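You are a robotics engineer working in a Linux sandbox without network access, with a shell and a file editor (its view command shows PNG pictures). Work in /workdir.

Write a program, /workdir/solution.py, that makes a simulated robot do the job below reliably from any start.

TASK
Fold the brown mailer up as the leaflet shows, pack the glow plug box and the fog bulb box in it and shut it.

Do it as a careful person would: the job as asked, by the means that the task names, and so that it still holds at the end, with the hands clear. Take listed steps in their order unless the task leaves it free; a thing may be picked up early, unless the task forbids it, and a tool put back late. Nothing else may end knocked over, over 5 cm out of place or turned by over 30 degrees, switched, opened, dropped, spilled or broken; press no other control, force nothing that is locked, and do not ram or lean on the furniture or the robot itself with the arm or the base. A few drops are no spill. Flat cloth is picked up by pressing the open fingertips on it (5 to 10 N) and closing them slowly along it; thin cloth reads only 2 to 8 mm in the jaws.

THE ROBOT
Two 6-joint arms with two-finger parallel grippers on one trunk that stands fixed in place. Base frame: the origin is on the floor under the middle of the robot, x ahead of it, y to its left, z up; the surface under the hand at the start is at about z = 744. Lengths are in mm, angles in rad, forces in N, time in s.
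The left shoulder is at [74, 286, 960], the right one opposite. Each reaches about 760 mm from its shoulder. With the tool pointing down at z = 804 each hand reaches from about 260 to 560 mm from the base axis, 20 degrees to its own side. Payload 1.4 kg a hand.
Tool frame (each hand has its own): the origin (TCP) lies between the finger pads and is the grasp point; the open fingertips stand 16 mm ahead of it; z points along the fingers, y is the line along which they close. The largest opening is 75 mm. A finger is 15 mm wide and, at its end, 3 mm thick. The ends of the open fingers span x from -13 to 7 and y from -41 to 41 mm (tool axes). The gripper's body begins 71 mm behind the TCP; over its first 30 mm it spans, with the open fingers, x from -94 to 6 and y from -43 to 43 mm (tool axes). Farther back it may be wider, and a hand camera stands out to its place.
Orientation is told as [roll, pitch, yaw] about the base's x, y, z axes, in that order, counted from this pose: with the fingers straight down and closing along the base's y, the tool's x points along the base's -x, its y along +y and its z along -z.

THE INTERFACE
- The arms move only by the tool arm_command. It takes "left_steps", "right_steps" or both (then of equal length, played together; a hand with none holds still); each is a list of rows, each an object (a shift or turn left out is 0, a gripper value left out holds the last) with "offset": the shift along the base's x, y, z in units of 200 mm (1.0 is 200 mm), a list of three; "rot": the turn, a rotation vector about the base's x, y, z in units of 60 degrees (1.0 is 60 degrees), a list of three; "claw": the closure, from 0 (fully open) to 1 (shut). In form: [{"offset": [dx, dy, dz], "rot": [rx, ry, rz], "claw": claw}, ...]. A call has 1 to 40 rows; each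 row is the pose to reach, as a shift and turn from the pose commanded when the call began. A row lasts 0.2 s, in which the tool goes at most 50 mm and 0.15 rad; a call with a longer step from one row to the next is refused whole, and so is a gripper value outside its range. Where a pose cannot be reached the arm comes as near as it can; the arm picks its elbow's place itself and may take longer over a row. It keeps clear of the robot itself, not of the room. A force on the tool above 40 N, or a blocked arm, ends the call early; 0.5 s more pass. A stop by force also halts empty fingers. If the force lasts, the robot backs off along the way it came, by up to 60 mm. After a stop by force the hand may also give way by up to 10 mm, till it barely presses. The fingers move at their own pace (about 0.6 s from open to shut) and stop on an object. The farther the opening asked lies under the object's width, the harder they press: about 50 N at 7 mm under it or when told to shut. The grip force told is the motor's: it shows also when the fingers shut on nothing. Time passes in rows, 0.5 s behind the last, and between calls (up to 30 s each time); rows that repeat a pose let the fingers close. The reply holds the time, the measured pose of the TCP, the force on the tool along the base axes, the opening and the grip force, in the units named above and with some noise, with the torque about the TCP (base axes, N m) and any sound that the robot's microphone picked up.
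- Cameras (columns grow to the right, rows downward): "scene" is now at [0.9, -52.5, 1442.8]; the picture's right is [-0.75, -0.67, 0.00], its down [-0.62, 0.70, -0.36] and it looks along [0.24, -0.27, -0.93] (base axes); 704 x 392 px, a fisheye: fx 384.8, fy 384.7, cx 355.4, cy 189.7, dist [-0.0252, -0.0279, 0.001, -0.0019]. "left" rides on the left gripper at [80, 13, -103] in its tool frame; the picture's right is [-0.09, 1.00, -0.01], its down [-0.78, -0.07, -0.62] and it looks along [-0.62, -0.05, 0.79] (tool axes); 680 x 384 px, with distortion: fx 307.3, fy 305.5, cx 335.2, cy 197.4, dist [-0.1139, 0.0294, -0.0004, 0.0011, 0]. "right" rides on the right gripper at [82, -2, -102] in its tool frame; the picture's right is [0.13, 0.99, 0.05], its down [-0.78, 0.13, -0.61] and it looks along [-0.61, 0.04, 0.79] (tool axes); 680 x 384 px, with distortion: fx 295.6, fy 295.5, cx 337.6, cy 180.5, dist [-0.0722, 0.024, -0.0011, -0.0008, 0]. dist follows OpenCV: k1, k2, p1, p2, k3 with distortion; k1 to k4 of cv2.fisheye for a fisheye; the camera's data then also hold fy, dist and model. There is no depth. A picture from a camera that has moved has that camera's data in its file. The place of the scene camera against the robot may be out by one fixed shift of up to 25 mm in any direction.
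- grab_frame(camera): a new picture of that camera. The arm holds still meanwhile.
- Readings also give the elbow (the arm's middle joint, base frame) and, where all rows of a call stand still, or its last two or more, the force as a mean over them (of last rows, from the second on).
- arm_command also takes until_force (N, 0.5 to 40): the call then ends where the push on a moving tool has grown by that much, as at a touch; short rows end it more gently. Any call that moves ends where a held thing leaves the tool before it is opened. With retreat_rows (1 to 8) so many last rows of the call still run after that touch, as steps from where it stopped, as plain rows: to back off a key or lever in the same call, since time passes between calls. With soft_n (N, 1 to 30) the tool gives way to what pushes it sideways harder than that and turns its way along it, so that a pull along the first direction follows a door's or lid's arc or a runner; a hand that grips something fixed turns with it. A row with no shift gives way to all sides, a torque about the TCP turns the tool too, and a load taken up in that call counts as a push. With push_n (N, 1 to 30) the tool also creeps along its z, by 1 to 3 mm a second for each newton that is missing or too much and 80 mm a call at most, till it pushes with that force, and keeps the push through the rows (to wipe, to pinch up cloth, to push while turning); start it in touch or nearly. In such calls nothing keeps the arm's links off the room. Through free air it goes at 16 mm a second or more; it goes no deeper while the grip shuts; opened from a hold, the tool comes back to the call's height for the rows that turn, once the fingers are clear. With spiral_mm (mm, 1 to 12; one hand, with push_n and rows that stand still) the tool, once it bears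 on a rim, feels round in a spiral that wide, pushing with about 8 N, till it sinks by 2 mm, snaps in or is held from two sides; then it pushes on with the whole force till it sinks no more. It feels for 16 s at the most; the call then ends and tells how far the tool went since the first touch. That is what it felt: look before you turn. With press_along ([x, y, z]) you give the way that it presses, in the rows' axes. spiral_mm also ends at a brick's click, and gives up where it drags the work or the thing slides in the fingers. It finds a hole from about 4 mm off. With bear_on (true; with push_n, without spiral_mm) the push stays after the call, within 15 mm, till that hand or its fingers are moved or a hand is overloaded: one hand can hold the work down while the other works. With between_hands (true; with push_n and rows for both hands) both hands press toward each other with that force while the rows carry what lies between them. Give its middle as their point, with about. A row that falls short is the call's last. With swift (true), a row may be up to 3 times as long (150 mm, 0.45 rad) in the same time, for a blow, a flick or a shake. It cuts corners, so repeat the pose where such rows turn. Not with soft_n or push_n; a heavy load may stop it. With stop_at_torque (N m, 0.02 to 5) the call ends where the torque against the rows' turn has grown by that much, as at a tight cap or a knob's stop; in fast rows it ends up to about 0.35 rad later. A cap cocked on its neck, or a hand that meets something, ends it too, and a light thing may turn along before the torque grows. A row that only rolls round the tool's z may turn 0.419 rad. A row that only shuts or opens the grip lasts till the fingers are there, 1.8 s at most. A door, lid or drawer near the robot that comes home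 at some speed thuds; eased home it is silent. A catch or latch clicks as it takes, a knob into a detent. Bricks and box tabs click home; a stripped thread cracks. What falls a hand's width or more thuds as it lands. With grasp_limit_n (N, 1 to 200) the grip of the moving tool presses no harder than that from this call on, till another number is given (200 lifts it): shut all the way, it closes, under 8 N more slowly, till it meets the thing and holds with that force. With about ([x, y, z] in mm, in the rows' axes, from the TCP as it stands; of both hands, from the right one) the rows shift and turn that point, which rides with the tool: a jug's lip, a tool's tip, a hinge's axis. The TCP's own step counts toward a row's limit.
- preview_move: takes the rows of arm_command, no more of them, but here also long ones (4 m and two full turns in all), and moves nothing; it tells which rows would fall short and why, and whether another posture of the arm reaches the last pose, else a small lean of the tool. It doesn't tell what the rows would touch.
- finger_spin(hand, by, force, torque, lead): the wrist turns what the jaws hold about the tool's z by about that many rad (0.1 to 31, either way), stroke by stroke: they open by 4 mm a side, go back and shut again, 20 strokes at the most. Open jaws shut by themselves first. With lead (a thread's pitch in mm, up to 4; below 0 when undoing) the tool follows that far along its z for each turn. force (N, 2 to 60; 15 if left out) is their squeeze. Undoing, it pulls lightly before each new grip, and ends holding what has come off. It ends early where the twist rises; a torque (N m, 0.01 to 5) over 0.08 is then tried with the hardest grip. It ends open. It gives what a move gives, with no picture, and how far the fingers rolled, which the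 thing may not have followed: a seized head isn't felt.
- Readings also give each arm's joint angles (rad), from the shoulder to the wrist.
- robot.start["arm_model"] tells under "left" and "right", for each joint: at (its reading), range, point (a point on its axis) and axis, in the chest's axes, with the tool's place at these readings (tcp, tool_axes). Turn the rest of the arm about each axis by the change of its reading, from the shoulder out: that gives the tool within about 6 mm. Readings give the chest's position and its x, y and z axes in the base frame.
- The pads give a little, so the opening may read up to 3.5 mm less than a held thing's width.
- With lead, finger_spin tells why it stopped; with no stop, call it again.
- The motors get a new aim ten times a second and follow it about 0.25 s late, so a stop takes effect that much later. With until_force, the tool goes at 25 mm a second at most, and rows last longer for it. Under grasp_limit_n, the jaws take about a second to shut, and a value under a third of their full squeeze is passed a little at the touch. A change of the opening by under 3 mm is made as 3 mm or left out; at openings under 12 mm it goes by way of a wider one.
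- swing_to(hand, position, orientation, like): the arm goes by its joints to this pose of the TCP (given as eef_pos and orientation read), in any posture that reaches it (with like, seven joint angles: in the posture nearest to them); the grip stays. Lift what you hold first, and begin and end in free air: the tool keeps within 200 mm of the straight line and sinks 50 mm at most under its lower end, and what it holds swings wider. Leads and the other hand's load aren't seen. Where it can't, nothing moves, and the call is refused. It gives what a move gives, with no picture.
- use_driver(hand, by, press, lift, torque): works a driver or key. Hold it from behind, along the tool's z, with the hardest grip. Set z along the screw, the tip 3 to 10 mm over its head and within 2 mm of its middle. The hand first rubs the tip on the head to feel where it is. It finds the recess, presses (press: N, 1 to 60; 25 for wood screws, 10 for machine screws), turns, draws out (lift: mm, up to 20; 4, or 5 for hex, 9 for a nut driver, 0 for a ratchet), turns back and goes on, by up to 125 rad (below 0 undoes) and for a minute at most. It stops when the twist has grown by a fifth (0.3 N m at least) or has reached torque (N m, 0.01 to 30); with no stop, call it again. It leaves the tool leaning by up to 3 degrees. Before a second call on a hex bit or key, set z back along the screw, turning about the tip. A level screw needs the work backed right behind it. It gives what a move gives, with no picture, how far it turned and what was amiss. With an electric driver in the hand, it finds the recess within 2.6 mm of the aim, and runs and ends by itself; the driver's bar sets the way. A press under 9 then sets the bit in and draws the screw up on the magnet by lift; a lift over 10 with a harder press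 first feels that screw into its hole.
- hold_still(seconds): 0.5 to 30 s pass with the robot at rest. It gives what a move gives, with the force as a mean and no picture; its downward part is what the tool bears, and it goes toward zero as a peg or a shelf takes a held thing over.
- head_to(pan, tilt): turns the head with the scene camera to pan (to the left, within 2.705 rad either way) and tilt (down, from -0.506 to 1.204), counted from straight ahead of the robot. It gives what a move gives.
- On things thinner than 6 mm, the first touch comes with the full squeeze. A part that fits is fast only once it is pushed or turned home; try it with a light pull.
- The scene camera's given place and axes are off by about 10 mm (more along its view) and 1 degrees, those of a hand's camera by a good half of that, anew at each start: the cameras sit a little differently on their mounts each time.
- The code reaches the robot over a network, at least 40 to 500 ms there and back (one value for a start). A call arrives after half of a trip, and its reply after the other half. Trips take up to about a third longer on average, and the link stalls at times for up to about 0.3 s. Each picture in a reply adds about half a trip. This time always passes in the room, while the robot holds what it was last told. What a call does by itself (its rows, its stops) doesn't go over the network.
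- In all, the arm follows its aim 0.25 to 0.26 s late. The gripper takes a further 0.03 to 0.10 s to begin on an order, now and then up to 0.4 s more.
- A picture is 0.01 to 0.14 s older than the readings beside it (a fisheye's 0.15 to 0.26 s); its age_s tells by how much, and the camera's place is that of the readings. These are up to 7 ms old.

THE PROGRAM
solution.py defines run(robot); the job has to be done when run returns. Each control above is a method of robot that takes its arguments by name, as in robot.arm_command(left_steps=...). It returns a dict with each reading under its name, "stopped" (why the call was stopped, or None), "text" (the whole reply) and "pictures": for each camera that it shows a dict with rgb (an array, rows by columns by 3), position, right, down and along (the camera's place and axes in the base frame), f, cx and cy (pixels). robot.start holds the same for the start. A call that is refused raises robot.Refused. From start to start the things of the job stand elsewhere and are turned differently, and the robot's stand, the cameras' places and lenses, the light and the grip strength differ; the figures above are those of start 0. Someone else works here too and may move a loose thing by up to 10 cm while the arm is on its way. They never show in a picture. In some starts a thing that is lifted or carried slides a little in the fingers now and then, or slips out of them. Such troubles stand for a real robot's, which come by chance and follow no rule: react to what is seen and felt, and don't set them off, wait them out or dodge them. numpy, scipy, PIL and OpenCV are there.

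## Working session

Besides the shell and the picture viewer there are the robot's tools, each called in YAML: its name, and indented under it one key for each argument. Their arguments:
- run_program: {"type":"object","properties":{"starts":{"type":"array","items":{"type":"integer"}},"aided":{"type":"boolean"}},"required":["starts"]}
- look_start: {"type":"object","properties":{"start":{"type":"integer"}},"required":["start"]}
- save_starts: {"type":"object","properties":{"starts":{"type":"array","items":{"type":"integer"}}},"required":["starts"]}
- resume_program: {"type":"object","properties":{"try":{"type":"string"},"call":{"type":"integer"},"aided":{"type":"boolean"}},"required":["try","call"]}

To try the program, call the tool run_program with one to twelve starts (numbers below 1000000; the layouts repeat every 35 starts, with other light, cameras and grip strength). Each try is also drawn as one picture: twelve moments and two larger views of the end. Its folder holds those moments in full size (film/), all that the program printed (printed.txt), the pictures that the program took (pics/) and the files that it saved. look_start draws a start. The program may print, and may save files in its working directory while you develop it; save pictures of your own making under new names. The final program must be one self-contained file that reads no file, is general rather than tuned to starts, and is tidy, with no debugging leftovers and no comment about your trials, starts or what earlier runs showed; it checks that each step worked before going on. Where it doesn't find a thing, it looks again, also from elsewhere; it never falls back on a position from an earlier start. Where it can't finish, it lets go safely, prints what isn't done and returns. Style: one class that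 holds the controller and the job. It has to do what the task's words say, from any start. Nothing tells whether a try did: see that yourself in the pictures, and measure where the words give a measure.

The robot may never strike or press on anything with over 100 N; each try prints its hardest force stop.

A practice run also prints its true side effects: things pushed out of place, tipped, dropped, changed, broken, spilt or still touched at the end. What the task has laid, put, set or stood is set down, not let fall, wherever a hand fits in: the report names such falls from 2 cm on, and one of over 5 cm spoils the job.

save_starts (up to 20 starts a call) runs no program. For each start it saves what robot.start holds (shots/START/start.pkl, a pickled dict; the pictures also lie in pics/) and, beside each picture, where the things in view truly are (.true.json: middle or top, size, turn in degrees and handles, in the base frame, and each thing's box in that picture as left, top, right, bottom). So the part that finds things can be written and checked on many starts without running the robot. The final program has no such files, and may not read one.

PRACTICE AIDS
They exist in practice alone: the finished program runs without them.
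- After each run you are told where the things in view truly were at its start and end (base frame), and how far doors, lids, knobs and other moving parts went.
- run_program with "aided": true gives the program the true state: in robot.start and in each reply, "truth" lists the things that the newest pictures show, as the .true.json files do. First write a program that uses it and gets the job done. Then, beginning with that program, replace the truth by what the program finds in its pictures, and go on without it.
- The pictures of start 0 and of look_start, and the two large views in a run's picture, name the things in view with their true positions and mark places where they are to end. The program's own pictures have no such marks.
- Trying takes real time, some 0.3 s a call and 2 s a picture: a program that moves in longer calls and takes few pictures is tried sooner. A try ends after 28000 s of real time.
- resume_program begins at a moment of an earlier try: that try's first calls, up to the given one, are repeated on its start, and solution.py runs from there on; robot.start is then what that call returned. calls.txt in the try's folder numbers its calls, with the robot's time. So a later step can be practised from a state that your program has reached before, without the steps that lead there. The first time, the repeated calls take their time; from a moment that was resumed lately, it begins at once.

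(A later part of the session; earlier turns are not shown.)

```bash
cd /workdir && cat src/a_head.py src/a_track.py
```

```text
"""Folds a flat mailer up, packs the glow plug box and the fog bulb box in it and shuts it.

Lengths are in mm and angles in degrees, except for joints and rotation vectors (rad). A pose is a
4 x 4 matrix; a hand's pose is that of the middle between its fingertips. The mailer's frame lies on
the table under the middle of its floor, with x toward the lid and y to the left.
"""
import re
from contextlib import suppress
from functools import partial
from itertools import product

import cv2
import numpy as np
from scipy.ndimage import gaussian_filter1d, map_coordinates, median_filter
from scipy.optimize import least_squares
from scipy.spatial.transform import Rotation

inv = np.linalg.inv
norm = np.linalg.norm

# ---------------------------------------------------------------------------------------- the robot
SIDE = {'left': 1, 'right': -1}
OTHER = {'left': 'right', 'right': 'left'}
DOWN = np.diag([-1., 1., -1.])
TIP_AHEAD = 16.                           # from the TCP to the fingertips
WRIST_TO_TIP = np.array([44, 0, 182.3])
UPPER_ARM, FOREARM, FOREARM_BEND, WRIST_DROP = 264., np.hypot(245, 60), np.arctan2(60, 245), 74.
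JOINT_LOW = np.array([-2.58, -1.536, .035, -1.536, -1.536, -2.059])
JOINT_HIGH = np.array([2.58, 2.059, 3.054, 1.536, 1.536, 2.059])
JOINT_STIFFNESS = np.array([250, 280, 280, 14, 11, 10]) * 1e3    # N mm a rad
JOINT_LAG = np.array([0, 0, 0, .85, .85, .85])                   # rows
OPEN = 75.
MOST_ROWS = 40
TRIES = 5
BEAM_SHADOW = 225                         # nearer than this the robot hides the table from its head
HAND_BALLS = np.array([[84, 0, -128, 31], [-44, 0, -100, 64], [-44, 0, -182, 50]])   # camera, body, wrist
FINGER_CORNERS = np.array([[5.5, -38.7, 0], [5.5, 38.7, 0]])   # what a hand's camera sees foremost
# How far an arm's readings may be out: shift, turn, six joints, shift and turn of its camera.
ARM_DOUBT = np.r_[[6] * 3, [.012] * 3, .012, .006, .008, [.04] * 3, [6] * 3, [.01] * 3]

# --------------------------------------------------------------------------------------- the mailer
CARD = 3.                                 # thickness
# The left half of each panel on the flat blank: parent, hinge (axis across it, place), outline.
HALF_PANELS = {
    'floor': (None, None, [(-56.5, 0), (-56.5, 98), (56.5, 98), (56.5, 0)]),
    'front': ('floor', (0, -56.5), [(-98.5, 0), (-101.7, 7.8), (-109.5, 11), (-109.5, 95.5),
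                                    (-56.5, 95.5), (-56.5, 0)]),
    'back': ('floor', (0, 56.5), [(56.5, 0), (56.5, 95.5), (109.5, 95.5), (109.5, 0)]),
    'lid': ('back', (0, 109.5), [(109.5, 0), (109.5, 88), (220, 88), (220, 0)]),
    'flap': ('lid', (0, 220), [(220, 0), (220, 83.2), (249, 83.2), (257, 79.5), (263.5, 73),
                               (267, 64), (267, 0)]),
    'front ear': ('front', (1, 94.7), [(-108, 95), (-106, 123), (-92, 148.2), (-63.5, 148.2),
                                       (-59.5, 144), (-59.5, 95)]),
    'back ear': ('back', (1, 94.7), [(59.5, 95), (59.5, 144), (63.5, 148.2), (92, 148.2),
                                     (106, 123), (108, 95)]),
    'outer': ('floor', (1, 98), [(-58, 98), (-58, 151.5), (58, 151.5), (58, 98)]),
    'top': ('outer', (1, 151.5), [(-54, 151.5), (-53.7, 158), (53.7, 158), (54, 151.5)]),
    'inner': ('top', (1, 158), [(-53.7, 158), (-51, 209.7), (-40.5, 209.7), (-38.5, 212.5),
                                (-21, 212.5), (-19, 209.7), (19, 209.7), (21, 212.5), (38.5, 212.5),
                                (40.5, 209.7), (51, 209.7), (53.7, 158)]),
    'wing': ('lid', (1, 86.7), [(112.5, 87), (113.5, 95), (117, 102), (123.5, 110), (133, 117.3),
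                                (144, 124), (158, 131.5), (197.5, 131.5), (212.5, 87)]),
}
HUB = (50, 0, 0)                          # the flat blank turns in the least room about this point
WORK_WIDTH = 350                          # folding hands sweep the table this far to each side
LID_GRIP, WING_GRIP = (135, 70, 0), (166, 58, 4)
HANDLE = 'right front ear'                # the ear by which the front wall is raised
UPRIGHT = 87                              # the front wall's angle while a hand holds it
ROLLED = {'outer': 90, 'top': 84, 'inner': 96, 'front ear': 90, 'back ear': 90}     # a finished side's creases

# ---------------------------------------------------------------------------------------- the boxes
FOG, GLOW = 'fog bulb box', 'glow plug box'
BOX_HUE = {FOG: 54, GLOW: 223}
BOX_SIZE = {FOG: np.array([75., 38, 28]), GLOW: np.array([100., 45, 26])}     # give or take a tenth
BOX_PITCH = {FOG: 26, GLOW: 20}                                               # of the hand that holds it
BOX_GRIP = 12.                                                                # N
BOX_CORNERS = np.array([(x, y, z) for x in (-.5, .5) for y in (-.5, .5) for z in (0, 1)])


class Failure(Exception):
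    """A step could not be done."""


def require(condition, trouble):
    if not condition:
        raise Failure(trouble)


# ----------------------------------------------------------------------------------------- geometry
def turn(vector):
    return Rotation.from_rotvec(vector).as_matrix()


def pose(place=(0, 0, 0), axes=np.eye(3), point=(0, 0, 0)):
    """The pose with these axes that has its own point at the place."""
    result = np.eye(4)
    result[:3, :3] = axes
    result[:3, 3] = np.asarray(place, float) - axes @ np.asarray(point, float)
    return result


def from_vector(vector):
    return pose(vector[:3], turn(vector[3:6]))


def to_vector(frame):
    return np.r_[frame[:3, 3], Rotation.from_matrix(frame[:3, :3]).as_rotvec()]


def flat_pose(x, y, z, yaw):
    return pose((x, y, z), turn([0, 0, np.radians(yaw)]))


def yaw_of(frame):
    return np.degrees(np.arctan2(frame[1, 0], frame[0, 0]))


def carry(frame, points):
    return np.asarray(points, float) @ frame[:3, :3].T + frame[:3, 3]


def sin(angle):
    return np.sin(np.radians(angle))


def cos(angle):
    return np.cos(np.radians(angle))


def aim(yaw=0., tilt=0., toward=0.):
    """A hand's axes: pointing down, turned by yaw, then tilted to point toward a bearing."""
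    lean = np.radians(tilt) * np.array([sin(toward), -cos(toward), 0])
    return turn(lean) @ turn([0, 0, np.radians(yaw)]) @ DOWN


def pitched(axes, pitch):
    """These axes swung to point farther ahead."""
    return turn([0, -np.radians(pitch), 0]) @ axes


def between(start, end, share):
    twist = Rotation.from_matrix(end[:3, :3] @ start[:3, :3].T).as_rotvec()
    return pose(start[:3, 3] + share * (end - start)[:3, 3], turn(share * twist) @ start[:3, :3])


def joints_for(hand, tip):
    """The joint angles for a pose, and their least room to a limit (below 0 if out of reach)."""
    axes = tip[:3, :3]
    wrist = tip[:3, 3] - axes @ WRIST_TO_TIP - [60, 300 * SIDE[hand], 960]
    bearing = np.arctan2(wrist[1], wrist[0])
    pitch, sway, roll = Rotation.from_matrix(turn([0, 0, -bearing]) @ axes @ DOWN).as_euler('YXZ')
    out = np.hypot(wrist[0], wrist[1]) - 20 + WRIST_DROP * np.sin(pitch)
    up = wrist[2] + WRIST_DROP * np.cos(pitch)
    stretch = (out ** 2 + up ** 2 - UPPER_ARM ** 2 - FOREARM ** 2) / (2 * UPPER_ARM * FOREARM)
    bend = np.arccos(np.clip(stretch, -1, 1))
    shoulder = np.arctan2(out, up) - np.arctan2(FOREARM * np.sin(bend), UPPER_ARM + FOREARM * np.cos(bend))
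    elbow = bend + FOREARM_BEND
    joints = np.array([bearing, shoulder, elbow, pitch + np.pi - shoulder - elbow, sway, roll])
    room = min((joints - JOINT_LOW).min(), (JOINT_HIGH - joints).min(), bend - .15 - max(stretch - 1, 0))
    return joints, room


def pose_for(hand, joints):
    bearing, shoulder, elbow, wrist, sway, roll = joints
    pitch, forearm = shoulder + elbow + wrist - np.pi, shoulder + elbow - FOREARM_BEND
    out = 20 + UPPER_ARM * np.sin(shoulder) + FOREARM * np.sin(forearm) - WRIST_DROP * np.sin(pitch)
    up = UPPER_ARM * np.cos(shoulder) + FOREARM * np.cos(forearm) - WRIST_DROP * np.cos(pitch)
    axes = turn([0, 0, bearing]) @ Rotation.from_euler('YXZ', [pitch, sway, roll]).as_matrix() @ DOWN
    place = (60 + out * np.cos(bearing), 300 * SIDE[hand] + out * np.sin(bearing), 960 + up)
    return pose(place, axes, -WRIST_TO_TIP)


def row_lengths(hand, track):
    """The steps between rows of joint angles, as shares of what a row may do."""
    tools = [pose_for(hand, row[:6]) @ pose((0, 0, -TIP_AHEAD)) for row in track]
    steps = np.array([to_vector(inv(a) @ b) for a, b in zip(tools, tools[1:])])
    return np.maximum(norm(steps[:, :3], axis=1) / 48, norm(steps[:, 3:], axis=1) / .148)


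def with_lead(hand, track):
    """The poses and openings to order. The wrist's joints are slower than the arm's, so they are sent ahead."""
    for share in (1, .7, .4, .2, 0):
        joints = track[:, :6] + share * JOINT_LAG * np.gradient(track[:, :6], axis=0)
        joints[0] = track[0, :6]
        if row_lengths(hand, joints).max() <= 1:
            break
    return [(pose_for(hand, row), opening) for row, opening in zip(joints[1:], track[1:, 6])]


def beam_room(tip):
    """How much nearer the robot lets a hand at this pose come to the beam that carries the arms."""
    x, _, z = carry(tip, HAND_BALLS[:, :3]).T
    return min(np.hypot(np.maximum(x - 156, 0), np.maximum(abs(z - 890) - 30, 0)) - HAND_BALLS[:, 3]) - 26


def whole_panels():
    """name -> (parent, point on the hinge, axis that folds it up, outline running clockwise)"""
    panels = {}
    for name, (parent, hinge, half) in HALF_PANELS.items():
        left = np.array(half, float)
        right = left[::-1] * [1, -1]
        across, place = hinge or (0, 1)
        if across == 0:
            panels[name] = (parent, np.array([place, 0, CARD / 2]), np.array([0, -np.sign(place), 0]),
                            np.vstack([left, right[1:-1]]))
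            continue
        for side, sign in SIDE.items():
            panels[f'{side} {name}'] = (parent if parent in panels else f'{side} {parent}',
                                        np.array([0, sign * place, CARD / 2]), np.array([sign, 0, 0]),
                                        left if sign > 0 else right)
    return panels


PANELS = whole_panels()
CREASES = list(PANELS)[1:]
SLABS = {name: np.array([(x, y, z) for x, y in panel[3] for z in (0, CARD)]) for name, panel in PANELS.items()}
# For the mailer's x, y, yaw and creases: what moves it by about a pixel, and how far it may be from what is expected.
STATE_NUDGE = np.array([1.5, 1.5, .6] + [{'back': .5, 'lid': .7, 'outer': 1}.get(name.split()[-1], 2.5) for name in CREASES])
STATE_DOUBT = np.array([60, 60, 30] + [20] * len(CREASES))
SURPRISE = 30                             # so many pixels outweigh an expectation


def panel_poses(folds):
    """Where the points of each panel of the flat blank get to when the creases are at these angles."""
    poses = {None: np.eye(4)}
    for name, (parent, point, axis, _) in PANELS.items():
        poses[name] = poses[parent] @ pose(point, turn(np.radians(folds.get(name, 0)) * axis), point)
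    return poses


def on_panel(name, point, *angles):
    """Where a point of a (left) panel is with the creases from the floor out to it at these angles."""
    chain = [name if name in PANELS else 'left ' + name]
    while PANELS[chain[0]][0] != 'floor':
        chain.insert(0, PANELS[chain[0]][0])
    return carry(panel_poses(dict(zip(chain, angles)))[chain[-1]], point)


def blank_rim(step=4.):
    """Points along the flat blank's upper edge and the outward direction at each."""
    outlines = [panel[3].astype(np.float32) for panel in PANELS.values()]
    rim = []
    for outline in outlines:
        for a, b in zip(outline, np.roll(outline, -1, 0)):
            count = int(norm(b - a) / step)
            out = np.array([a[1] - b[1], b[0] - a[0]]) / norm(b - a)
            for point in a + np.outer((np.arange(count) + .5) / max(count, 1), b - a):
                if all(cv2.pointPolygonTest(other, tuple(point + 5 * out), True) < -3 for other in outlines):
                    rim.append([*point, CARD, *out, 0])
    return np.hsplit(np.array(rim), 2)


RIM, RIM_OUT = blank_rim()


# ----------------------------------------------------------------------------------------- pictures
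def stated_camera(picture):
    axes = np.array([picture['right'], picture['down'], picture['along']]).T
    u, _, v = np.linalg.svd(axes)
    return pose(picture['position'], u @ v)


def project(picture, camera, points):
    """Pixels of points; NaN for those far outside the lens's field."""
    seen = carry(inv(camera), points)
    depth = np.where(np.hypot(seen[..., 0], seen[..., 1]) < 1.9 * seen[..., 2], seen[..., 2], np.nan)
    x, y, k = seen[..., 0] / depth, seen[..., 1] / depth, picture['dist']
    r2 = x * x + y * y + 1e-18
    if picture['model'] == 'fisheye':
        angle = np.arctan(np.sqrt(r2))
        scale = angle * np.polyval([*k[::-1], 1], angle ** 2) / np.sqrt(r2)
        x, y = x * scale, y * scale
    else:
        scale = np.polyval([k[4], k[1], k[0], 1], r2)
        x, y = (x * scale + 2 * k[2] * x * y + k[3] * (r2 + 2 * x * x),
                y * scale + 2 * k[3] * x * y + k[2] * (r2 + 2 * y * y))
    return np.stack([picture['f'] * x + picture['cx'], picture['fy'] * y + picture['cy']], -1)


def sample(image, pixels):
    pixels = np.nan_to_num(pixels, nan=-9.)
    return map_coordinates(image, [pixels[..., 1], pixels[..., 0]], order=1, cval=np.nan)


def warmth_and_light(picture):
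    """Per pixel, how far the colour leans from blue toward brown and yellow, and how bright it is."""
    rgb = cv2.GaussianBlur(picture['rgb'].astype(np.float32), (0, 0), .8)
    return np.log((rgb[..., 0] + .5 * rgb[..., 1] + 12) / (1.5 * rgb[..., 2] + 12)), rgb.mean(2)


def register_on_blank(picture, camera, reach=70):
    """Moves a camera (in the mailer's frame) till the flat blank's edge lies as in its picture.

    Gives the camera and the number of edge points that agree."""
    warmth, light = warmth_and_light(picture)
    inside, outside = (project(picture, camera, RIM + way * RIM_OUT) for way in (-25, 40))
    values = np.array([[sample(image, pixels) for image in (warmth, light)] for pixels in (inside, outside)])
    on, off = (part[:, np.isfinite(part[0])] for part in values)
    if on.shape[1] < 60:
        return camera, 0
    card = np.median(on[:, on[1] > .7 * np.percentile(on[1], 85)], 1)
    off = off[:, (off[1] > .35 * card[1]) & (off[0] < card[0] - .12)]
    if off.shape[1] < 20:
        return camera, 0
    table = np.median(off, 1)
    dark = cv2.morphologyEx(np.uint8(light < .55 * table[1]), cv2.MORPH_OPEN, np.ones((9, 9)))
    hidden = cv2.dilate(dark, np.ones((5, 5))) > 0
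    coarse = np.where(hidden, np.nan, 20. * (warmth > (card[0] + table[0]) / 2) * (light > .5 * card[1]))
    fine = np.where(hidden, np.nan, picture['rgb'] @ np.array([1, .3, -.6]))
    doubt, change = np.array([15, 15, 15, .08, .08, .08]), np.zeros(6)
    for span in [s for s in (70, 50, 35, 25, 15, 10, 6, 4, 3, 3) if s <= reach]:
        rough = span > 6
        view = camera @ from_vector(change * doubt)
        pixels = project(picture, view, RIM)
        along = project(picture, view, RIM + np.cross([0, 0, 1], RIM_OUT)) - pixels
        out = np.c_[-along[:, 1], along[:, 0]] / norm(along, axis=1)[:, None]
        steps = np.arange(-span - 4, span + 4.01, 1 if rough else .25)
        profiles = sample(coarse if rough else fine, pixels[:, None] + steps[:, None] * out[:, None])
        drop = np.nan_to_num(-gaussian_filter1d(profiles, 2 if rough else 3, order=1, truncate=2.5))
        drop[:, abs(steps) > span] = 0
        offset = steps[(drop * np.exp(-.5 * rough * (steps / span) ** 2)).argmax(1)]
        found = (drop.max(1) > 1.5) & (abs(offset) < span)
        slopes = np.array([((project(picture, view @ from_vector(1e-3 * doubt * unit), RIM) - pixels) * out)
                           .sum(1)[found] / 1e-3 for unit in np.eye(6)]).T
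        step, misses = robust_step(np.nan_to_num(slopes), offset[found], change, max(span / 6, .5), 6 if rough else 1)
        change += step
    return camera @ from_vector(change * doubt), int((abs(misses) < 1).sum())


def robust_step(slopes, offsets, change, scale, redundancy=1.):
    """One step of a fit that ignores stray offsets and draws the change toward zero."""
    step = np.zeros(len(change))
    for width in (3, 3, 3, 1, 1, 1, 1, 1):
        weighted = slopes.T / (1 + ((offsets - slopes @ step) / (scale * width)) ** 2) / (scale ** 2 * redundancy)
        step = np.linalg.solve(weighted @ slopes + np.eye(len(change)), weighted @ offsets - change)
    return step, offsets - slopes @ step


def strongest_line(x, y, nearest, farthest):
    """Slope and offset of the line x(y) that most of the points lie on, and the stretch of y that they cover."""
    slopes, offsets = np.linspace(-.5, .5, 101), np.arange(nearest, farthest, 2)
    votes = np.array([np.convolve(np.histogram(x - slope * y, offsets)[0], [1, 2, 1], 'same') for slope in slopes])
    row, column = np.unravel_index(votes.argmax(), votes.shape)
    line = slopes[row], offsets[column] + 1
    return line, np.percentile([0, *y[abs(np.polyval(line, y) - x) < 4]], (3, 97))


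def find_fingertip(brightest, near):
    """The foremost pixel of the dark finger near a pixel; the fingers point up in the picture."""
    size, zoom = 80, 4
    patch = cv2.getRectSubPix(brightest, (size, size), tuple(near))
    patch = cv2.resize(patch, None, fx=zoom, fy=zoom, interpolation=cv2.INTER_CUBIC)
    dark = np.uint8(patch < (np.percentile(patch, 2) + np.percentile(patch, 55)) / 2)
    labels = cv2.connectedComponents(cv2.morphologyEx(dark, cv2.MORPH_OPEN, np.ones((5, 5))))[1]
    rows, columns = np.nonzero(labels == 1 + np.bincount(labels[-1], minlength=2)[1:].argmax())
    tip = np.array([columns[rows < rows.min() + zoom].mean(), rows.min() - .5])
    return near + (tip + .5) / zoom - size / 2


def colour_patches(picture, hue):
    """The convex outlines of the patches that have a hue and more colour than card has."""
    rgb = picture['rgb'].astype(np.float32) + 6
    grey = np.ptp(rgb, axis=2) < .2 * rgb.max(2)
    rgb /= np.median((rgb / rgb.mean(2, keepdims=True))[grey], 0)
    hues, strength, light = cv2.split(cv2.cvtColor(cv2.GaussianBlur(rgb, (0, 0), .6), cv2.COLOR_RGB2HSV))
    strength *= (abs(hues - hue) < 17) & (light > 60)
    patches = []
    for least in (.34, .54):
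        coloured = strength > least
        labels = cv2.connectedComponents(cv2.dilate(np.uint8(coloured), np.ones((5, 5))))[1]
        for label in np.flatnonzero(np.bincount(labels[coloured]) > 60):
            core = coloured & (labels == label)
            level = max(least - .04, .55 * np.percentile(strength[core], 70))
            fine = np.uint8(cv2.resize(strength * (labels == label), None, fx=3, fy=3) > level)
            fine = cv2.morphologyEx(fine, cv2.MORPH_OPEN, np.ones((5, 5)))
            if abs(np.median(hues[core]) - hue) < 13 and fine.any():
                patches.append((cv2.convexHull(cv2.findNonZero(fine))[:, 0] - 1) / 3)
    return patches


def fit_box(picture, camera, patch, guess, size, doubt):
    """The pose and size of the box whose outline is the patch's, and by how many pixels they differ.

    The doubt tells how far shift, turn and scale may be from the guess."""
    ways = np.array([cos(np.arange(0, 360, 10)), sin(np.arange(0, 360, 10))])
    extent, farthest = (patch @ ways).max(0) + .6, patch[(patch @ ways).argmax(0)]
    whole = ((farthest > 2) & (farthest < np.array(picture['rgb'].shape[1::-1]) - 3)).all(1)

    def unpack(x):
        return guess @ from_vector(x[:6] * doubt[:6]), size * (1 + x[6] * doubt[6])

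    def misses(x):
        box, scaled = unpack(x)
        miss = (project(picture, camera, carry(box, BOX_CORNERS * scaled)) @ ways).max(0) - extent
        return np.r_[x, np.nan_to_num(np.where(whole, miss, np.minimum(miss, 0)), nan=99.) / 2]

    fit = least_squares(misses, np.zeros(7), loss='soft_l1', max_nfev=30)
    return *unpack(fit.x), 2 * np.sqrt(np.mean(fit.fun ** 2))


def on_level(picture, camera, pixel, height):
    """The point of a level plane that shows at a pixel."""
    def point(slopes):
        return carry(camera, (*slopes, 1))

    def miss(slopes):
        return np.nan_to_num(project(picture, camera, point(slopes)) - pixel, nan=999.)

    ray = point(least_squares(miss, (0, 0), max_nfev=20).x) - camera[:3, 3]
    return camera[:3, 3] + ray * (height - camera[2, 3]) / min(ray[2], -.01)



def card_and_shade(picture):
    """Per pixel of the head camera, how surely it shows card and how light that is, both from 0 to 1."""
    warmth, light = warmth_and_light(picture)
    middle = np.s_[120:320, 200:500]
    warmth = warmth - np.percentile(warmth[middle], 35)
    warm = warmth[middle] > .15
    level, usual = (np.percentile([*image[middle][warm], least], 35) for image, least in ((warmth, .3), (light, 100)))
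    return np.float32(np.clip(2 * warmth / level - .5, 0, 1)), np.float32(np.clip(.5 + .7 * np.log((light + 5) / usual), 0, 1))


def mailer_outlines(picture, camera, state):
    """The pixels of each panel's corners, farthest panel first. The state holds x, y, yaw and the creases' angles."""
    poses, camera = panel_poses(dict(zip(CREASES, state[3:]))), inv(flat_pose(*state[:2], 0, state[2])) @ camera
    corners = [carry(poses[name], slab) for name, slab in SLABS.items()]
    pixels = np.split(np.nan_to_num(project(picture, camera, np.vstack(corners))), np.cumsum([len(slab) for slab in corners]))
    distances = [norm(slab.mean(0) - camera[:3, 3]) - 5 * slab[:, 2].mean() for slab in corners]
    return [(number + 1, pixels[number]) for number in np.argsort(distances)[::-1]]


def paint(outlines, colours, window):
    """A window of the picture, three times as fine, with each panel in its colour."""
    rows, columns = window
    image = np.full((3 * (rows.stop - rows.start), 3 * (columns.stop - columns.start), len(colours[0])), 0, np.uint8)
    for number, pixels in outlines:
        hull = cv2.convexHull(np.int32(16 * (3 * (pixels - (columns.start, rows.start)) + 1)))
        cv2.fillConvexPoly(image, hull, colours[number].tolist(), shift=4)
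    return image


def silhouette(outlines, window):
    return paint(outlines, np.ones((len(SLABS) + 1, 1)), window)[1::3, 1::3, 0]


def window_around(outlines, margin, shape):
    pixels = np.vstack([pixels for _, pixels in outlines])[:, ::-1]
    first = np.clip(pixels.min(0) - margin, 0, np.subtract(shape, 8)).astype(int)
    return tuple(map(slice, first, np.clip(pixels.max(0) + margin, first + 8, shape).astype(int)))


def search_mailer(picture, camera, evidence, state):
    """The state shifted and turned so that its silhouette covers the most evidence of card."""
    def placed(state):
        outlines = mailer_outlines(picture, camera, state)
        tight, wide = (window_around(outlines, margin, evidence.shape) for margin in (0, 70))
        scores = cv2.matchTemplate(evidence[wide], np.float32(silhouette(outlines, tight)), cv2.TM_CCORR)
        _, score, _, corner = cv2.minMaxLoc(scores)
        pixel = project(picture, camera, (*state[:2], 30)) + corner + [wide[axis].start - tight[axis].start for axis in (1, 0)]
        return score, np.r_[on_level(picture, camera, pixel, 30)[:2], state[2:]]

    for turns in (range(-60, 61, 6), range(-9, 10, 3)):
        state = max((placed(state + angle * np.eye(len(state))[2]) for angle in turns), key=lambda found: found[0])[1]
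    return state


def fit_mailer(picture, camera, seen, known, free, expected):
    """Moves and folds a drawing of the mailer till it looks like what is seen: per pixel, card or not, and its shade.

    Gives the share of the mailer's area in which the two silhouettes still differ, and the state."""
    def outlines(state):
        return mailer_outlines(picture, camera, state)

    def shaded(state):
        labels = paint(outlines(state), np.arange(len(SLABS) + 1)[:, None], window)[1::3, 1::3].ravel()
        card, shade = (np.bincount(labels, (layer * known).ravel(), len(SLABS) + 1) for layer in cv2.split(seen))
        return 255 * np.c_[0 * card + 1, (shade + .5) / (card + 1)]

    def differences(state, colours, blur):
        drawn = cv2.resize(paint(outlines(state), colours, window), known.shape[::-1], interpolation=cv2.INTER_AREA)
        card, shade = cv2.split(cv2.GaussianBlur((np.float32(drawn) / 255 - seen) * known[..., None], (0, 0), blur)[::2, ::2])
        shade -= card / 2
        return np.r_[2 * card.ravel(), 4 * (shade - cv2.GaussianBlur(shade, (0, 0), blur)).ravel()]

    def cost(state):
        return (differences(state, shaded(state), 1.2) ** 2).sum() + SURPRISE * np.log1p(((state - expected) / STATE_DOUBT) ** 2).sum()

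    def refined(state, blur):
        colours, off = shaded(state), (state - expected)[free]
        misses = differences(state, colours, blur)
        slopes = np.array([(differences(state + nudge * unit, colours, blur) - differences(state - nudge * unit, colours, blur)) / (2 * nudge)
                           for nudge, unit in zip(STATE_NUDGE[free], units)])
        pull = SURPRISE / (STATE_DOUBT[free] ** 2 + off ** 2)
        return state - np.linalg.solve(slopes @ slopes.T + np.diag(pull), slopes @ misses + pull * off) @ units

    units, state = np.eye(len(expected))[free], expected
    window = window_around(outlines(state) + outlines(state * (1 - units[3:].sum(0))), 30, known.shape)
    seen, known = seen[window], known[window]
    for blurs in ((4, 3, 2), (2, 1.5, 1.2, 1.2)):
        for unit in units[3:]:
            state = min([state] + [np.where(unit, angle, state) for angle in range(0, 91, 15)], key=cost)
        for blur in blurs:
            state = refined(state, blur)
    unlike = abs(np.split(differences(state, shaded(state), 1.2), 2)[0]) > 1.3
    return 4 * unlike.sum() / (silhouette(outlines(state), window).sum() + 1), state
```

```bash
cd /workdir && cat src/b_motion.py src/c_calib.py
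```

```text
class MailerJob:
    """The controller of the two arms and the job that they do."""

    def __init__(self, robot):
        self.robot = robot
        self.reading = robot.start
        self.arm_error = {hand: np.zeros(len(ARM_DOUBT)) for hand in SIDE}
        self.mount = {hand: inv(self.read_pose(hand)) @ stated_camera(robot.start['pictures'][hand])
                      for hand in SIDE}
        self.ordered = {hand: self.read_pose(hand) for hand in SIDE}
        self.opening = {hand: OPEN for hand in SIDE}
        self.mailer = pose((400, 0, 742))     # till it is seen, a frame over the table to move the hands in
        self.folds = {}                       # the angles of the creases that have been bent
        self.seen_folds = {}                  # as they were at the last look
        self.locked = {}                      # those of them that the side walls hold fast
        self.boxes = {}                       # pose and size of each
        self.packers = {}                     # the hand that looks after each box
        self.load = None                      # the hand that carries a box, and the box's width
        self.clicks = 0
        self.grip_pitch = 0.
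        self.scene_camera = self.backdrop = self.edge = self.leaflet = None

    # ------------------------------------------------------------------------------------- motion
    def read_pose(self, hand):
        axes = Rotation.from_euler('xyz', self.reading[hand + '_orientation']).as_matrix() @ DOWN
        return pose(self.reading[hand + '_eef_pos'], axes, (0, 0, -TIP_AHEAD))

    def width(self, hand):
        return self.reading[hand + '_gripper_width']

    @staticmethod
    def corrected(hand, read, error):
        """Where a hand truly is when it reads this pose."""
        tip = pose_for(hand, joints_for(hand, read)[0] + error[6:12])
        return pose(tip[:3, 3] + error[:3], turn(error[3:6]) @ tip[:3, :3])

    def as_read(self, hand, tip):
        """What a hand reads when it is at this pose in the mailer's frame, and its joints' room."""
        error, tip = self.arm_error[hand], self.mailer @ tip
        joints, room = joints_for(hand, pose(tip[:3, 3] - error[:3], turn(-error[3:6]) @ tip[:3, :3]))
        read = pose_for(hand, joints - error[6:12])
        return read, min(room + .06, joints_for(hand, read)[1])

    def where(self, hand):
        """The hand's pose in the mailer's frame."""
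        return inv(self.mailer) @ self.corrected(hand, self.read_pose(hand), self.arm_error[hand])

    def goal(self, hand):
        """The pose last ordered, in the mailer's frame."""
        return inv(self.mailer) @ self.corrected(hand, self.ordered[hand], self.arm_error[hand])

    def within_reach(self, hand, tip, point=(0, 0, 0), room=.03):
        """The pose, leaning about its point as far as the robot's beam and the wrist's range demand."""
        place = carry(tip, point)
        for _ in range(40):
            if beam_room(self.as_read(hand, tip)[0]) > 0:
                break
            tip = pose(place, turn(.015 * self.mailer[1, :3]) @ tip[:3, :3], point)
        out = place - carry(inv(self.mailer), (60, 300 * SIDE[hand], 0))
        for tilt in range(50):
            leaning = pose(place, aim(0, tilt, np.degrees(np.arctan2(out[1], out[0]))) @ DOWN @ tip[:3, :3], point)
            if self.as_read(hand, leaning)[1] > room:
                return leaning
        return tip

    def station(self, hand, place, axes, opening=0., finger=0, force=None, lowest=True):
        """What to order for a fingertip (-1, 1 or 0 for the middle) to be at a place and push with a force.

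        With lowest, the place's height is that of the tip's lowest corner. The joints are springs,
        so the force comes from ordering them beyond the place."""
        point = np.array([-1.5, finger * opening / 2, 0])
        faces = (0, 3 * finger) if finger else (-opening / 2 - 3, opening / 2 + 3)
        tip = self.within_reach(hand, pose(place, axes, point), point, .05)
        tip[2, 3] -= lowest * min(tip[2, :3] @ (x, y, 0) for x in (-8, 8) for y in faces)
        if force is None:
            return tip, opening
        joints = joints_for(hand, self.mailer @ tip)[0]
        places = np.array([carry(pose_for(hand, joints + nudge), point) for nudge in 1e-4 * np.eye(7, 6)])
        torques = (places[:6] - places[6]) / 1e-4 @ self.mailer[:3, :3] @ force
        return inv(self.mailer) @ pose_for(hand, joints + torques / JOINT_STIFFNESS), opening

    def sided(self, hand, place, axes, opening=0., finger=0, force=None, lowest=True):
        """A station told as for the left hand; the right hand gets its mirror image."""
        flip = np.diag([1, SIDE[hand], 1])
        return self.station(hand, flip @ place, flip @ axes @ flip, opening, finger * SIDE[hand],
                            None if force is None else flip @ force, lowest)

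    def move(self, paths, pace=40., rest=0, **options):
        """Plays a path for each named hand, all in step, and tells whether they ran to their ends.

        A path is a list of stations in the mailer's frame: poses, or pairs of pose and opening.
        A row goes pace mm at most and turns in proportion; rest rows of standing still follow."""
        swing = .035 + pace / 450
        rows = {hand: [(self.goal(hand), self.opening[hand])] for hand in paths}
        for stations in zip(*paths.values()):
            legs, count = {}, 1
            for hand, station in zip(paths, stations):
                start, was = rows[hand][-1]
                end, opening = station if isinstance(station, tuple) else (station, was)
                step = to_vector(inv(start) @ end)
                count = max(count, int(np.ceil(max(norm(step[:3]) / pace, norm(step[3:]) / swing) - 1e-6)))
                legs[hand] = start, end, was, opening
            for hand, (start, end, was, opening) in legs.items():
                rows[hand] += [(between(start, end, share), was + share * (opening - was))
                               for share in np.arange(1, count + 1) / count]
        tracks = {hand: self.track(hand, path + path[-1:] * (rest + 1)) for hand, path in rows.items()}
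        for _ in range(5):
            long = np.flatnonzero(np.max([row_lengths(hand, track) for hand, track in tracks.items()], 0) > 1)
            tracks = {hand: np.insert(track, long + 1, (track[long] + track[long + 1]) / 2, 0) for hand, track in tracks.items()}
        return self.play({hand: with_lead(hand, track) for hand, track in tracks.items()}, options)

    def track(self, hand, path):
        """The joint angles and the opening for each row of a path."""
        reads = [self.ordered[hand]] + [self.as_read(hand, self.within_reach(hand, tip))[0] for tip, _ in path[1:]]
        return np.array([[*joints_for(hand, read)[0], opening] for read, (_, opening) in zip(reads, path)])

    def play(self, rows, options):
        """Sends rows to the arms. Card that springs out of the jaws ends a call, which is then taken up again."""
        length = len(next(iter(rows.values())))
        if length > MOST_ROWS:
            return all(self.play({hand: path[first:first + MOST_ROWS] for hand, path in rows.items()}, options)
                       for first in range(0, length, MOST_ROWS))
        meant = {hand: rows.get(hand, [(self.ordered[hand], self.opening[hand])] * length) for hand in SIDE}
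        steps = {}
        for hand, path in rows.items():
            start = self.ordered[hand]
            steps[hand + '_steps'] = [
                {'offset': ((read - start)[:3, 3] - TIP_AHEAD * (read - start)[:3, 2]).dot(1 / 200).tolist(),
                 'rot': (to_vector(read @ inv(start))[3:] / np.radians(60)).tolist(),
                 'claw': float(np.clip(1 - opening / OPEN, 0, 1))} for read, opening in path]
        self.reading = self.robot.arm_command(**steps, **options)
        self.clicks += self.reading['text'].count('click')
        stopped = self.reading['stopped'] or ''
        for hand, path in rows.items():
            self.ordered[hand], self.opening[hand] = path[-1]
        short = [hand for hand in SIDE if stopped or f'{hand} hand out of reach' in self.reading['text']]
        self.ordered.update({hand: self.read_pose(hand) for hand in short})
        self.check_load()
        if 'left the tool' not in stopped:
            return not short
        row = min(int(re.search(r'\d+', stopped)[0]), length) - 1
        return self.play({hand: [(between(self.ordered[hand], path[row][0], share), path[row][1])
                                 for share in (1 / 3, 2 / 3)] + path[row:] for hand, path in meant.items()}, options)

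    def check_load(self):
        """Notes when a carried box has left the jaws, which is a failure unless they were opened."""
        if self.load:
            hand, width = self.load
            if self.opening[hand] > 0 or self.width(hand) < width - 6:
                self.load = None
                require(self.opening[hand] > 0, 'a box has slipped out of the jaws')

    def shift(self, hand, by, **options):
        return self.move({hand: [pose(by) @ self.goal(hand)]}, **options)

    def settle(self, hand):
        """Makes up for what the joints' friction has kept a free hand short of its goal."""
        miss = (self.goal(hand) - self.where(hand))[:3, 3]
        if norm(miss) > 1.5:
            self.shift(hand, miss, rest=1)

    def in_room(self, place, axes):
        """A pose given in the robot's base frame, in the mailer's frame."""
        return inv(self.mailer) @ pose(place, axes)

    def park(self, *hands):
        """Takes hands out of the head camera's view of the table."""
        self.move({hand: [(self.in_room((230, 400 * SIDE[hand], 960), aim(30 * SIDE[hand])), OPEN)]
                   for hand in hands or SIDE}, grasp_limit_n=200)

    # -------------------------------------------------------------- the flat blank as a yardstick
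    def picture(self, camera):
        return self.robot.grab_frame(camera=camera)['pictures'][camera]

    def eye(self, camera):
        """Where a camera truly is in the room."""
        if camera == 'scene':
            return self.scene_camera
        return self.mailer @ self.where(camera) @ self.mount[camera] @ from_vector(self.arm_error[camera][12:])

    def top_view(self, picture, image, cell, height):
        """An image of the head camera laid out on a level plane: rows along x from 0, columns along y from -800."""
        x, y = np.mgrid[0:1000:cell, -800:800:cell]
        return sample(image, project(picture, self.scene_camera, np.stack([x, y, 0 * x + height], -1)))

    def search_blank(self, picture):
        """The flat blank's rough pose in a picture of the head camera, or None."""
        cell, half, height = 5, 60, self.mailer[2, 3]
        warmth, light = (self.top_view(picture, image, cell, height) for image in warmth_and_light(picture))
        middle = np.s_[60:140, 80:240]
        warmth = warmth - np.nanpercentile(warmth[middle], 35)
        card = np.float32((warmth > .15) & (warmth < .8) & (light > np.nanpercentile(light[middle], 45)))
        card, best = np.pad(card, half), (.6, None)
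        for yaw in range(0, 360, 3):
            shape = np.zeros((2 * half + 1, 2 * half + 1), np.float32)
            for *_, outline in PANELS.values():
                corners = outline @ flat_pose(0, 0, 0, yaw)[:2, :2].T / cell + half
                cv2.fillPoly(shape, [np.int32(np.round(16 * corners[:, ::-1]))], 1, shift=4)
            scores = cv2.matchTemplate(card, 2 * shape - cv2.dilate(shape, np.ones((9, 9))), cv2.TM_CCORR)
            row, column = np.unravel_index(scores.argmax(), scores.shape)
            if scores.max() / shape.sum() > best[0]:
                best = scores.max() / shape.sum(), flat_pose(row * cell, column * cell - 800, height, yaw)
        return best[1]

    def find_blank(self):
        """Turns the head till it has the flat blank in view."""
        self.park()
        for pan, tilt in ((0, 1.03), (.3, 1.03), (-.3, 1.03), (0, .8)):
            self.reading = self.robot.head_to(pan=pan, tilt=tilt)
            picture = self.picture('scene')
            self.scene_camera = stated_camera(picture)
            found = self.search_blank(picture)
            if found is not None:
                self.mailer = found
                return
        raise Failure('the flat mailer is nowhere to be seen')

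    def calibrate(self):
        """Looks at the blank from many sides and works out the errors of both arms and all cameras."""
        views = [((330, 130, 130), 0, 0, 0), ((340, 130, 70), 10, 28, 10), ((430, 170, 100), -10, 25, -70),
                 ((400, 200, 60), -10, 45, -80), ((480, 170, 100), -70, 22, -45), ((420, 160, 110), -120, 8, -110),
                 ((390, 230, 80), -90, 20, -90), ((340, 160, 80), -50, 0, 0)]
        middle = carry(self.mailer, (50, 0, 0))
        shift = np.array([np.clip(middle[0] - 450, -70, 20), np.clip(middle[1], -70, 70), middle[2]])
        shots = {hand: [] for hand in SIDE}
        self.arm_error = {hand: 0 * ARM_DOUBT for hand in SIDE}
        for place, yaw, tilt, toward in views:
            self.move({hand: [self.in_room(shift + np.multiply(place, (1, sign, 1)), aim(sign * yaw, tilt, sign * toward))]
                       for hand, sign in SIDE.items()}, rest=1)
            for hand in SIDE:
                shots[hand].append(self.picture(hand))
        sights, tips = {}, {}
        for hand, pictures in shots.items():
            fits = [register_on_blank(picture, inv(self.mailer) @ stated_camera(picture)) for picture in pictures]
            sights[hand] = [(stated_camera(picture) @ inv(self.mount[hand]), camera)
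                            for picture, (camera, agreeing) in zip(pictures, fits) if agreeing > 80]
            brightest = np.float32(np.max([picture['rgb'][..., 0] for picture in pictures], 0))
            tips[hand] = [find_fingertip(brightest, near)
                          for near in project(pictures[0], self.mount[hand], FINGER_CORNERS)]
        if min(map(len, sights.values())) < 5:
            return False

        def unpack(x):
            return self.mailer @ flat_pose(*x[:4]), dict(zip(SIDE, x[4:].reshape(2, -1) * ARM_DOUBT))

        def misses(x):
            mailer, errors = unpack(x)
            result = []
            for hand, error in errors.items():
                mount = self.mount[hand] @ from_vector(error[12:])
                result += list((project(shots[hand][0], mount, FINGER_CORNERS) - tips[hand]).ravel() / .4)
                for read, camera in sights[hand]:
                    miss = to_vector(mount @ inv(mailer @ camera) @ self.corrected(hand, read, error))
                    result += list(miss / [.7, .7, .7, .003, .003, .003])
            return np.r_[x[4:], result]

        fit = least_squares(misses, np.zeros(4 + 2 * len(ARM_DOUBT)), loss='soft_l1', f_scale=2.5, max_nfev=25)
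        self.mailer, self.arm_error = unpack(fit.x)
        return np.percentile(abs(fit.fun), 90) < 3

    def survey(self):
        """Works out where the head camera truly is, and what else in its view has the colour of card."""
        self.park()
        picture = self.picture('scene')
        camera, agreeing = register_on_blank(picture, inv(self.mailer) @ self.scene_camera, 25)
        moved = norm((self.mailer @ camera - self.scene_camera)[:3, 3])
        self.scene_camera = self.mailer @ camera
        card = card_and_shade(picture)[0]
        blank = silhouette(mailer_outlines(picture, camera, 0 * STATE_DOUBT), tuple(map(slice, (0, 0), card.shape)))
        self.backdrop = cv2.dilate(np.uint8((card > .3) & (cv2.dilate(blank, np.ones((13, 13))) == 0)), np.ones((5, 5))) > 0
        self.find_table(picture)
        return agreeing > 200 and moved < 80

    def hidden(self, picture):
        """The pixels of the head camera that the arms and their beam may cover."""
        beam = [(x, way * y, 920) for x, way in ((160, 1), (-100, -1)) for y in range(-360, 361, 90)]
        mask = cv2.fillPoly(np.zeros(picture['rgb'].shape[:2], np.uint8), [np.int32(project(picture, self.scene_camera, beam))], 1)
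        for hand in SIDE:
            tip = self.mailer @ self.where(hand)
            camera, body, wrist = np.c_[carry(tip, HAND_BALLS[:, :3]), HAND_BALLS[:, 3] + 4]
            joint = wrist + (0, 0, 50, 50)
            for ends in (((*tip[:3, 3], self.opening[hand] / 2 + 12), body), (body, wrist), (camera, wrist), (joint, joint),
                         (joint - (0, 0, 0, 40), (*self.reading[hand + '_elbow'], 65))):
                for *place, radius in np.linspace(*ends, 8):
                    pixel = np.nan_to_num(project(picture, self.scene_camera, place), nan=-999)
                    cv2.circle(mask, np.int32(pixel), int(picture['f'] * radius / norm(place - self.scene_camera[:3, 3])), 1, -1)
        return mask > 0

    def look(self, by='scene', **held):
        """Finds where the mailer lies and how far each crease is folded, but for those held at known angles."""
        picture, level, fixed = self.picture(by), self.mailer[2, 3], {**held, **self.locked}
        camera = pose((0, 0, -level)) @ self.eye(by)
        card, shade = card_and_shade(picture)
        known = np.ones_like(card)
        if by == 'scene':
            known *= ((card > .95) | ~self.hidden(picture)) & ((card < .05) | ~self.backdrop)
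        for patch in (patch for hue in BOX_HUE.values() for patch in colour_patches(picture, hue)):
            for thickness in (-1, 4):
                cv2.drawContours(known, [np.int32(patch + .5)], 0, 0, thickness)
        self.folds.update(fixed)
        expected, unchanged = (np.array([*self.mailer[:2, 3], yaw_of(self.mailer), *(folds.get(name, 0) for name in CREASES)])
                               for folds in (self.folds, {**self.seen_folds, **fixed}))
        free = np.array([True] * 3 + [name in self.folds and name not in fixed for name in CREASES])
        fit = partial(fit_mailer, picture, camera, cv2.merge([card, card * shade]), known, free)
        unlike, state = fit(expected)
        for guess in (expected, unchanged):
            if unlike > .04:
                other = fit(search_mailer(picture, camera, (2 * card - 1) * known, guess))
                unlike, state = other if other[0] < .7 * unlike else (unlike, state)
        self.unlike = unlike  # DEV
        require(unlike < .15, 'the mailer is not seen as it should be')
        self.mailer = flat_pose(*state[:2], level, state[2])
        self.folds = {name: angle for name, angle in zip(CREASES, state[3:]) if name in self.folds}
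        self.seen_folds = dict(self.folds)

    def look_again(self, **held):
        """A look in the midst of a step, which can't go on if the mailer has left its place."""
        before = self.mailer
        self.look(**held)
        require(self.lies_at(before, 1.8), 'the mailer has moved')

    def angle(self, *creases):
        """The least angle of these creases."""
        return min(self.folds.get(name, 0) for name in creases)

    def find_table(self, picture):
        """Notes what bounds the free part of the table: its near edge, and the foot of the bright leaflet."""
        cell = 2
        warmth, light = (self.top_view(picture, image, cell, self.mailer[2, 3]) for image in warmth_and_light(picture))
        around = carry(self.mailer, RIM + 25 * RIM_OUT)[:, 1::-1] / cell + (800 / cell, 0)
        things = cv2.dilate(np.uint8(abs(warmth - np.nanmedian(sample(warmth, around))) > .2), np.ones((13, 13)))
        slope = np.nan_to_num(gaussian_filter1d(np.log(light + 20), 1, 0, order=1)) * (things == 0)
        ridge = abs(slope) == cv2.dilate(abs(slope), np.ones((5, 1)))
        x, y = np.mgrid[0:1000:cell, -800:800:cell]
        near = ridge & (abs(slope) > .02) & (x > BEAM_SHADOW) & (abs(y) < 550)
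        far = ridge & (slope > .04) & (x > 520) & (x < 900) & (abs(y) < 450)
        self.edge = strongest_line(x[near], y[near], 100, 400)[0]
        line, ends = strongest_line(x[far], y[far], 540, 900)
        self.leaflet = np.array([(np.polyval(line, y), y) for y in np.arange(ends[0] - 40, ends[1] + 40, 10)])
```

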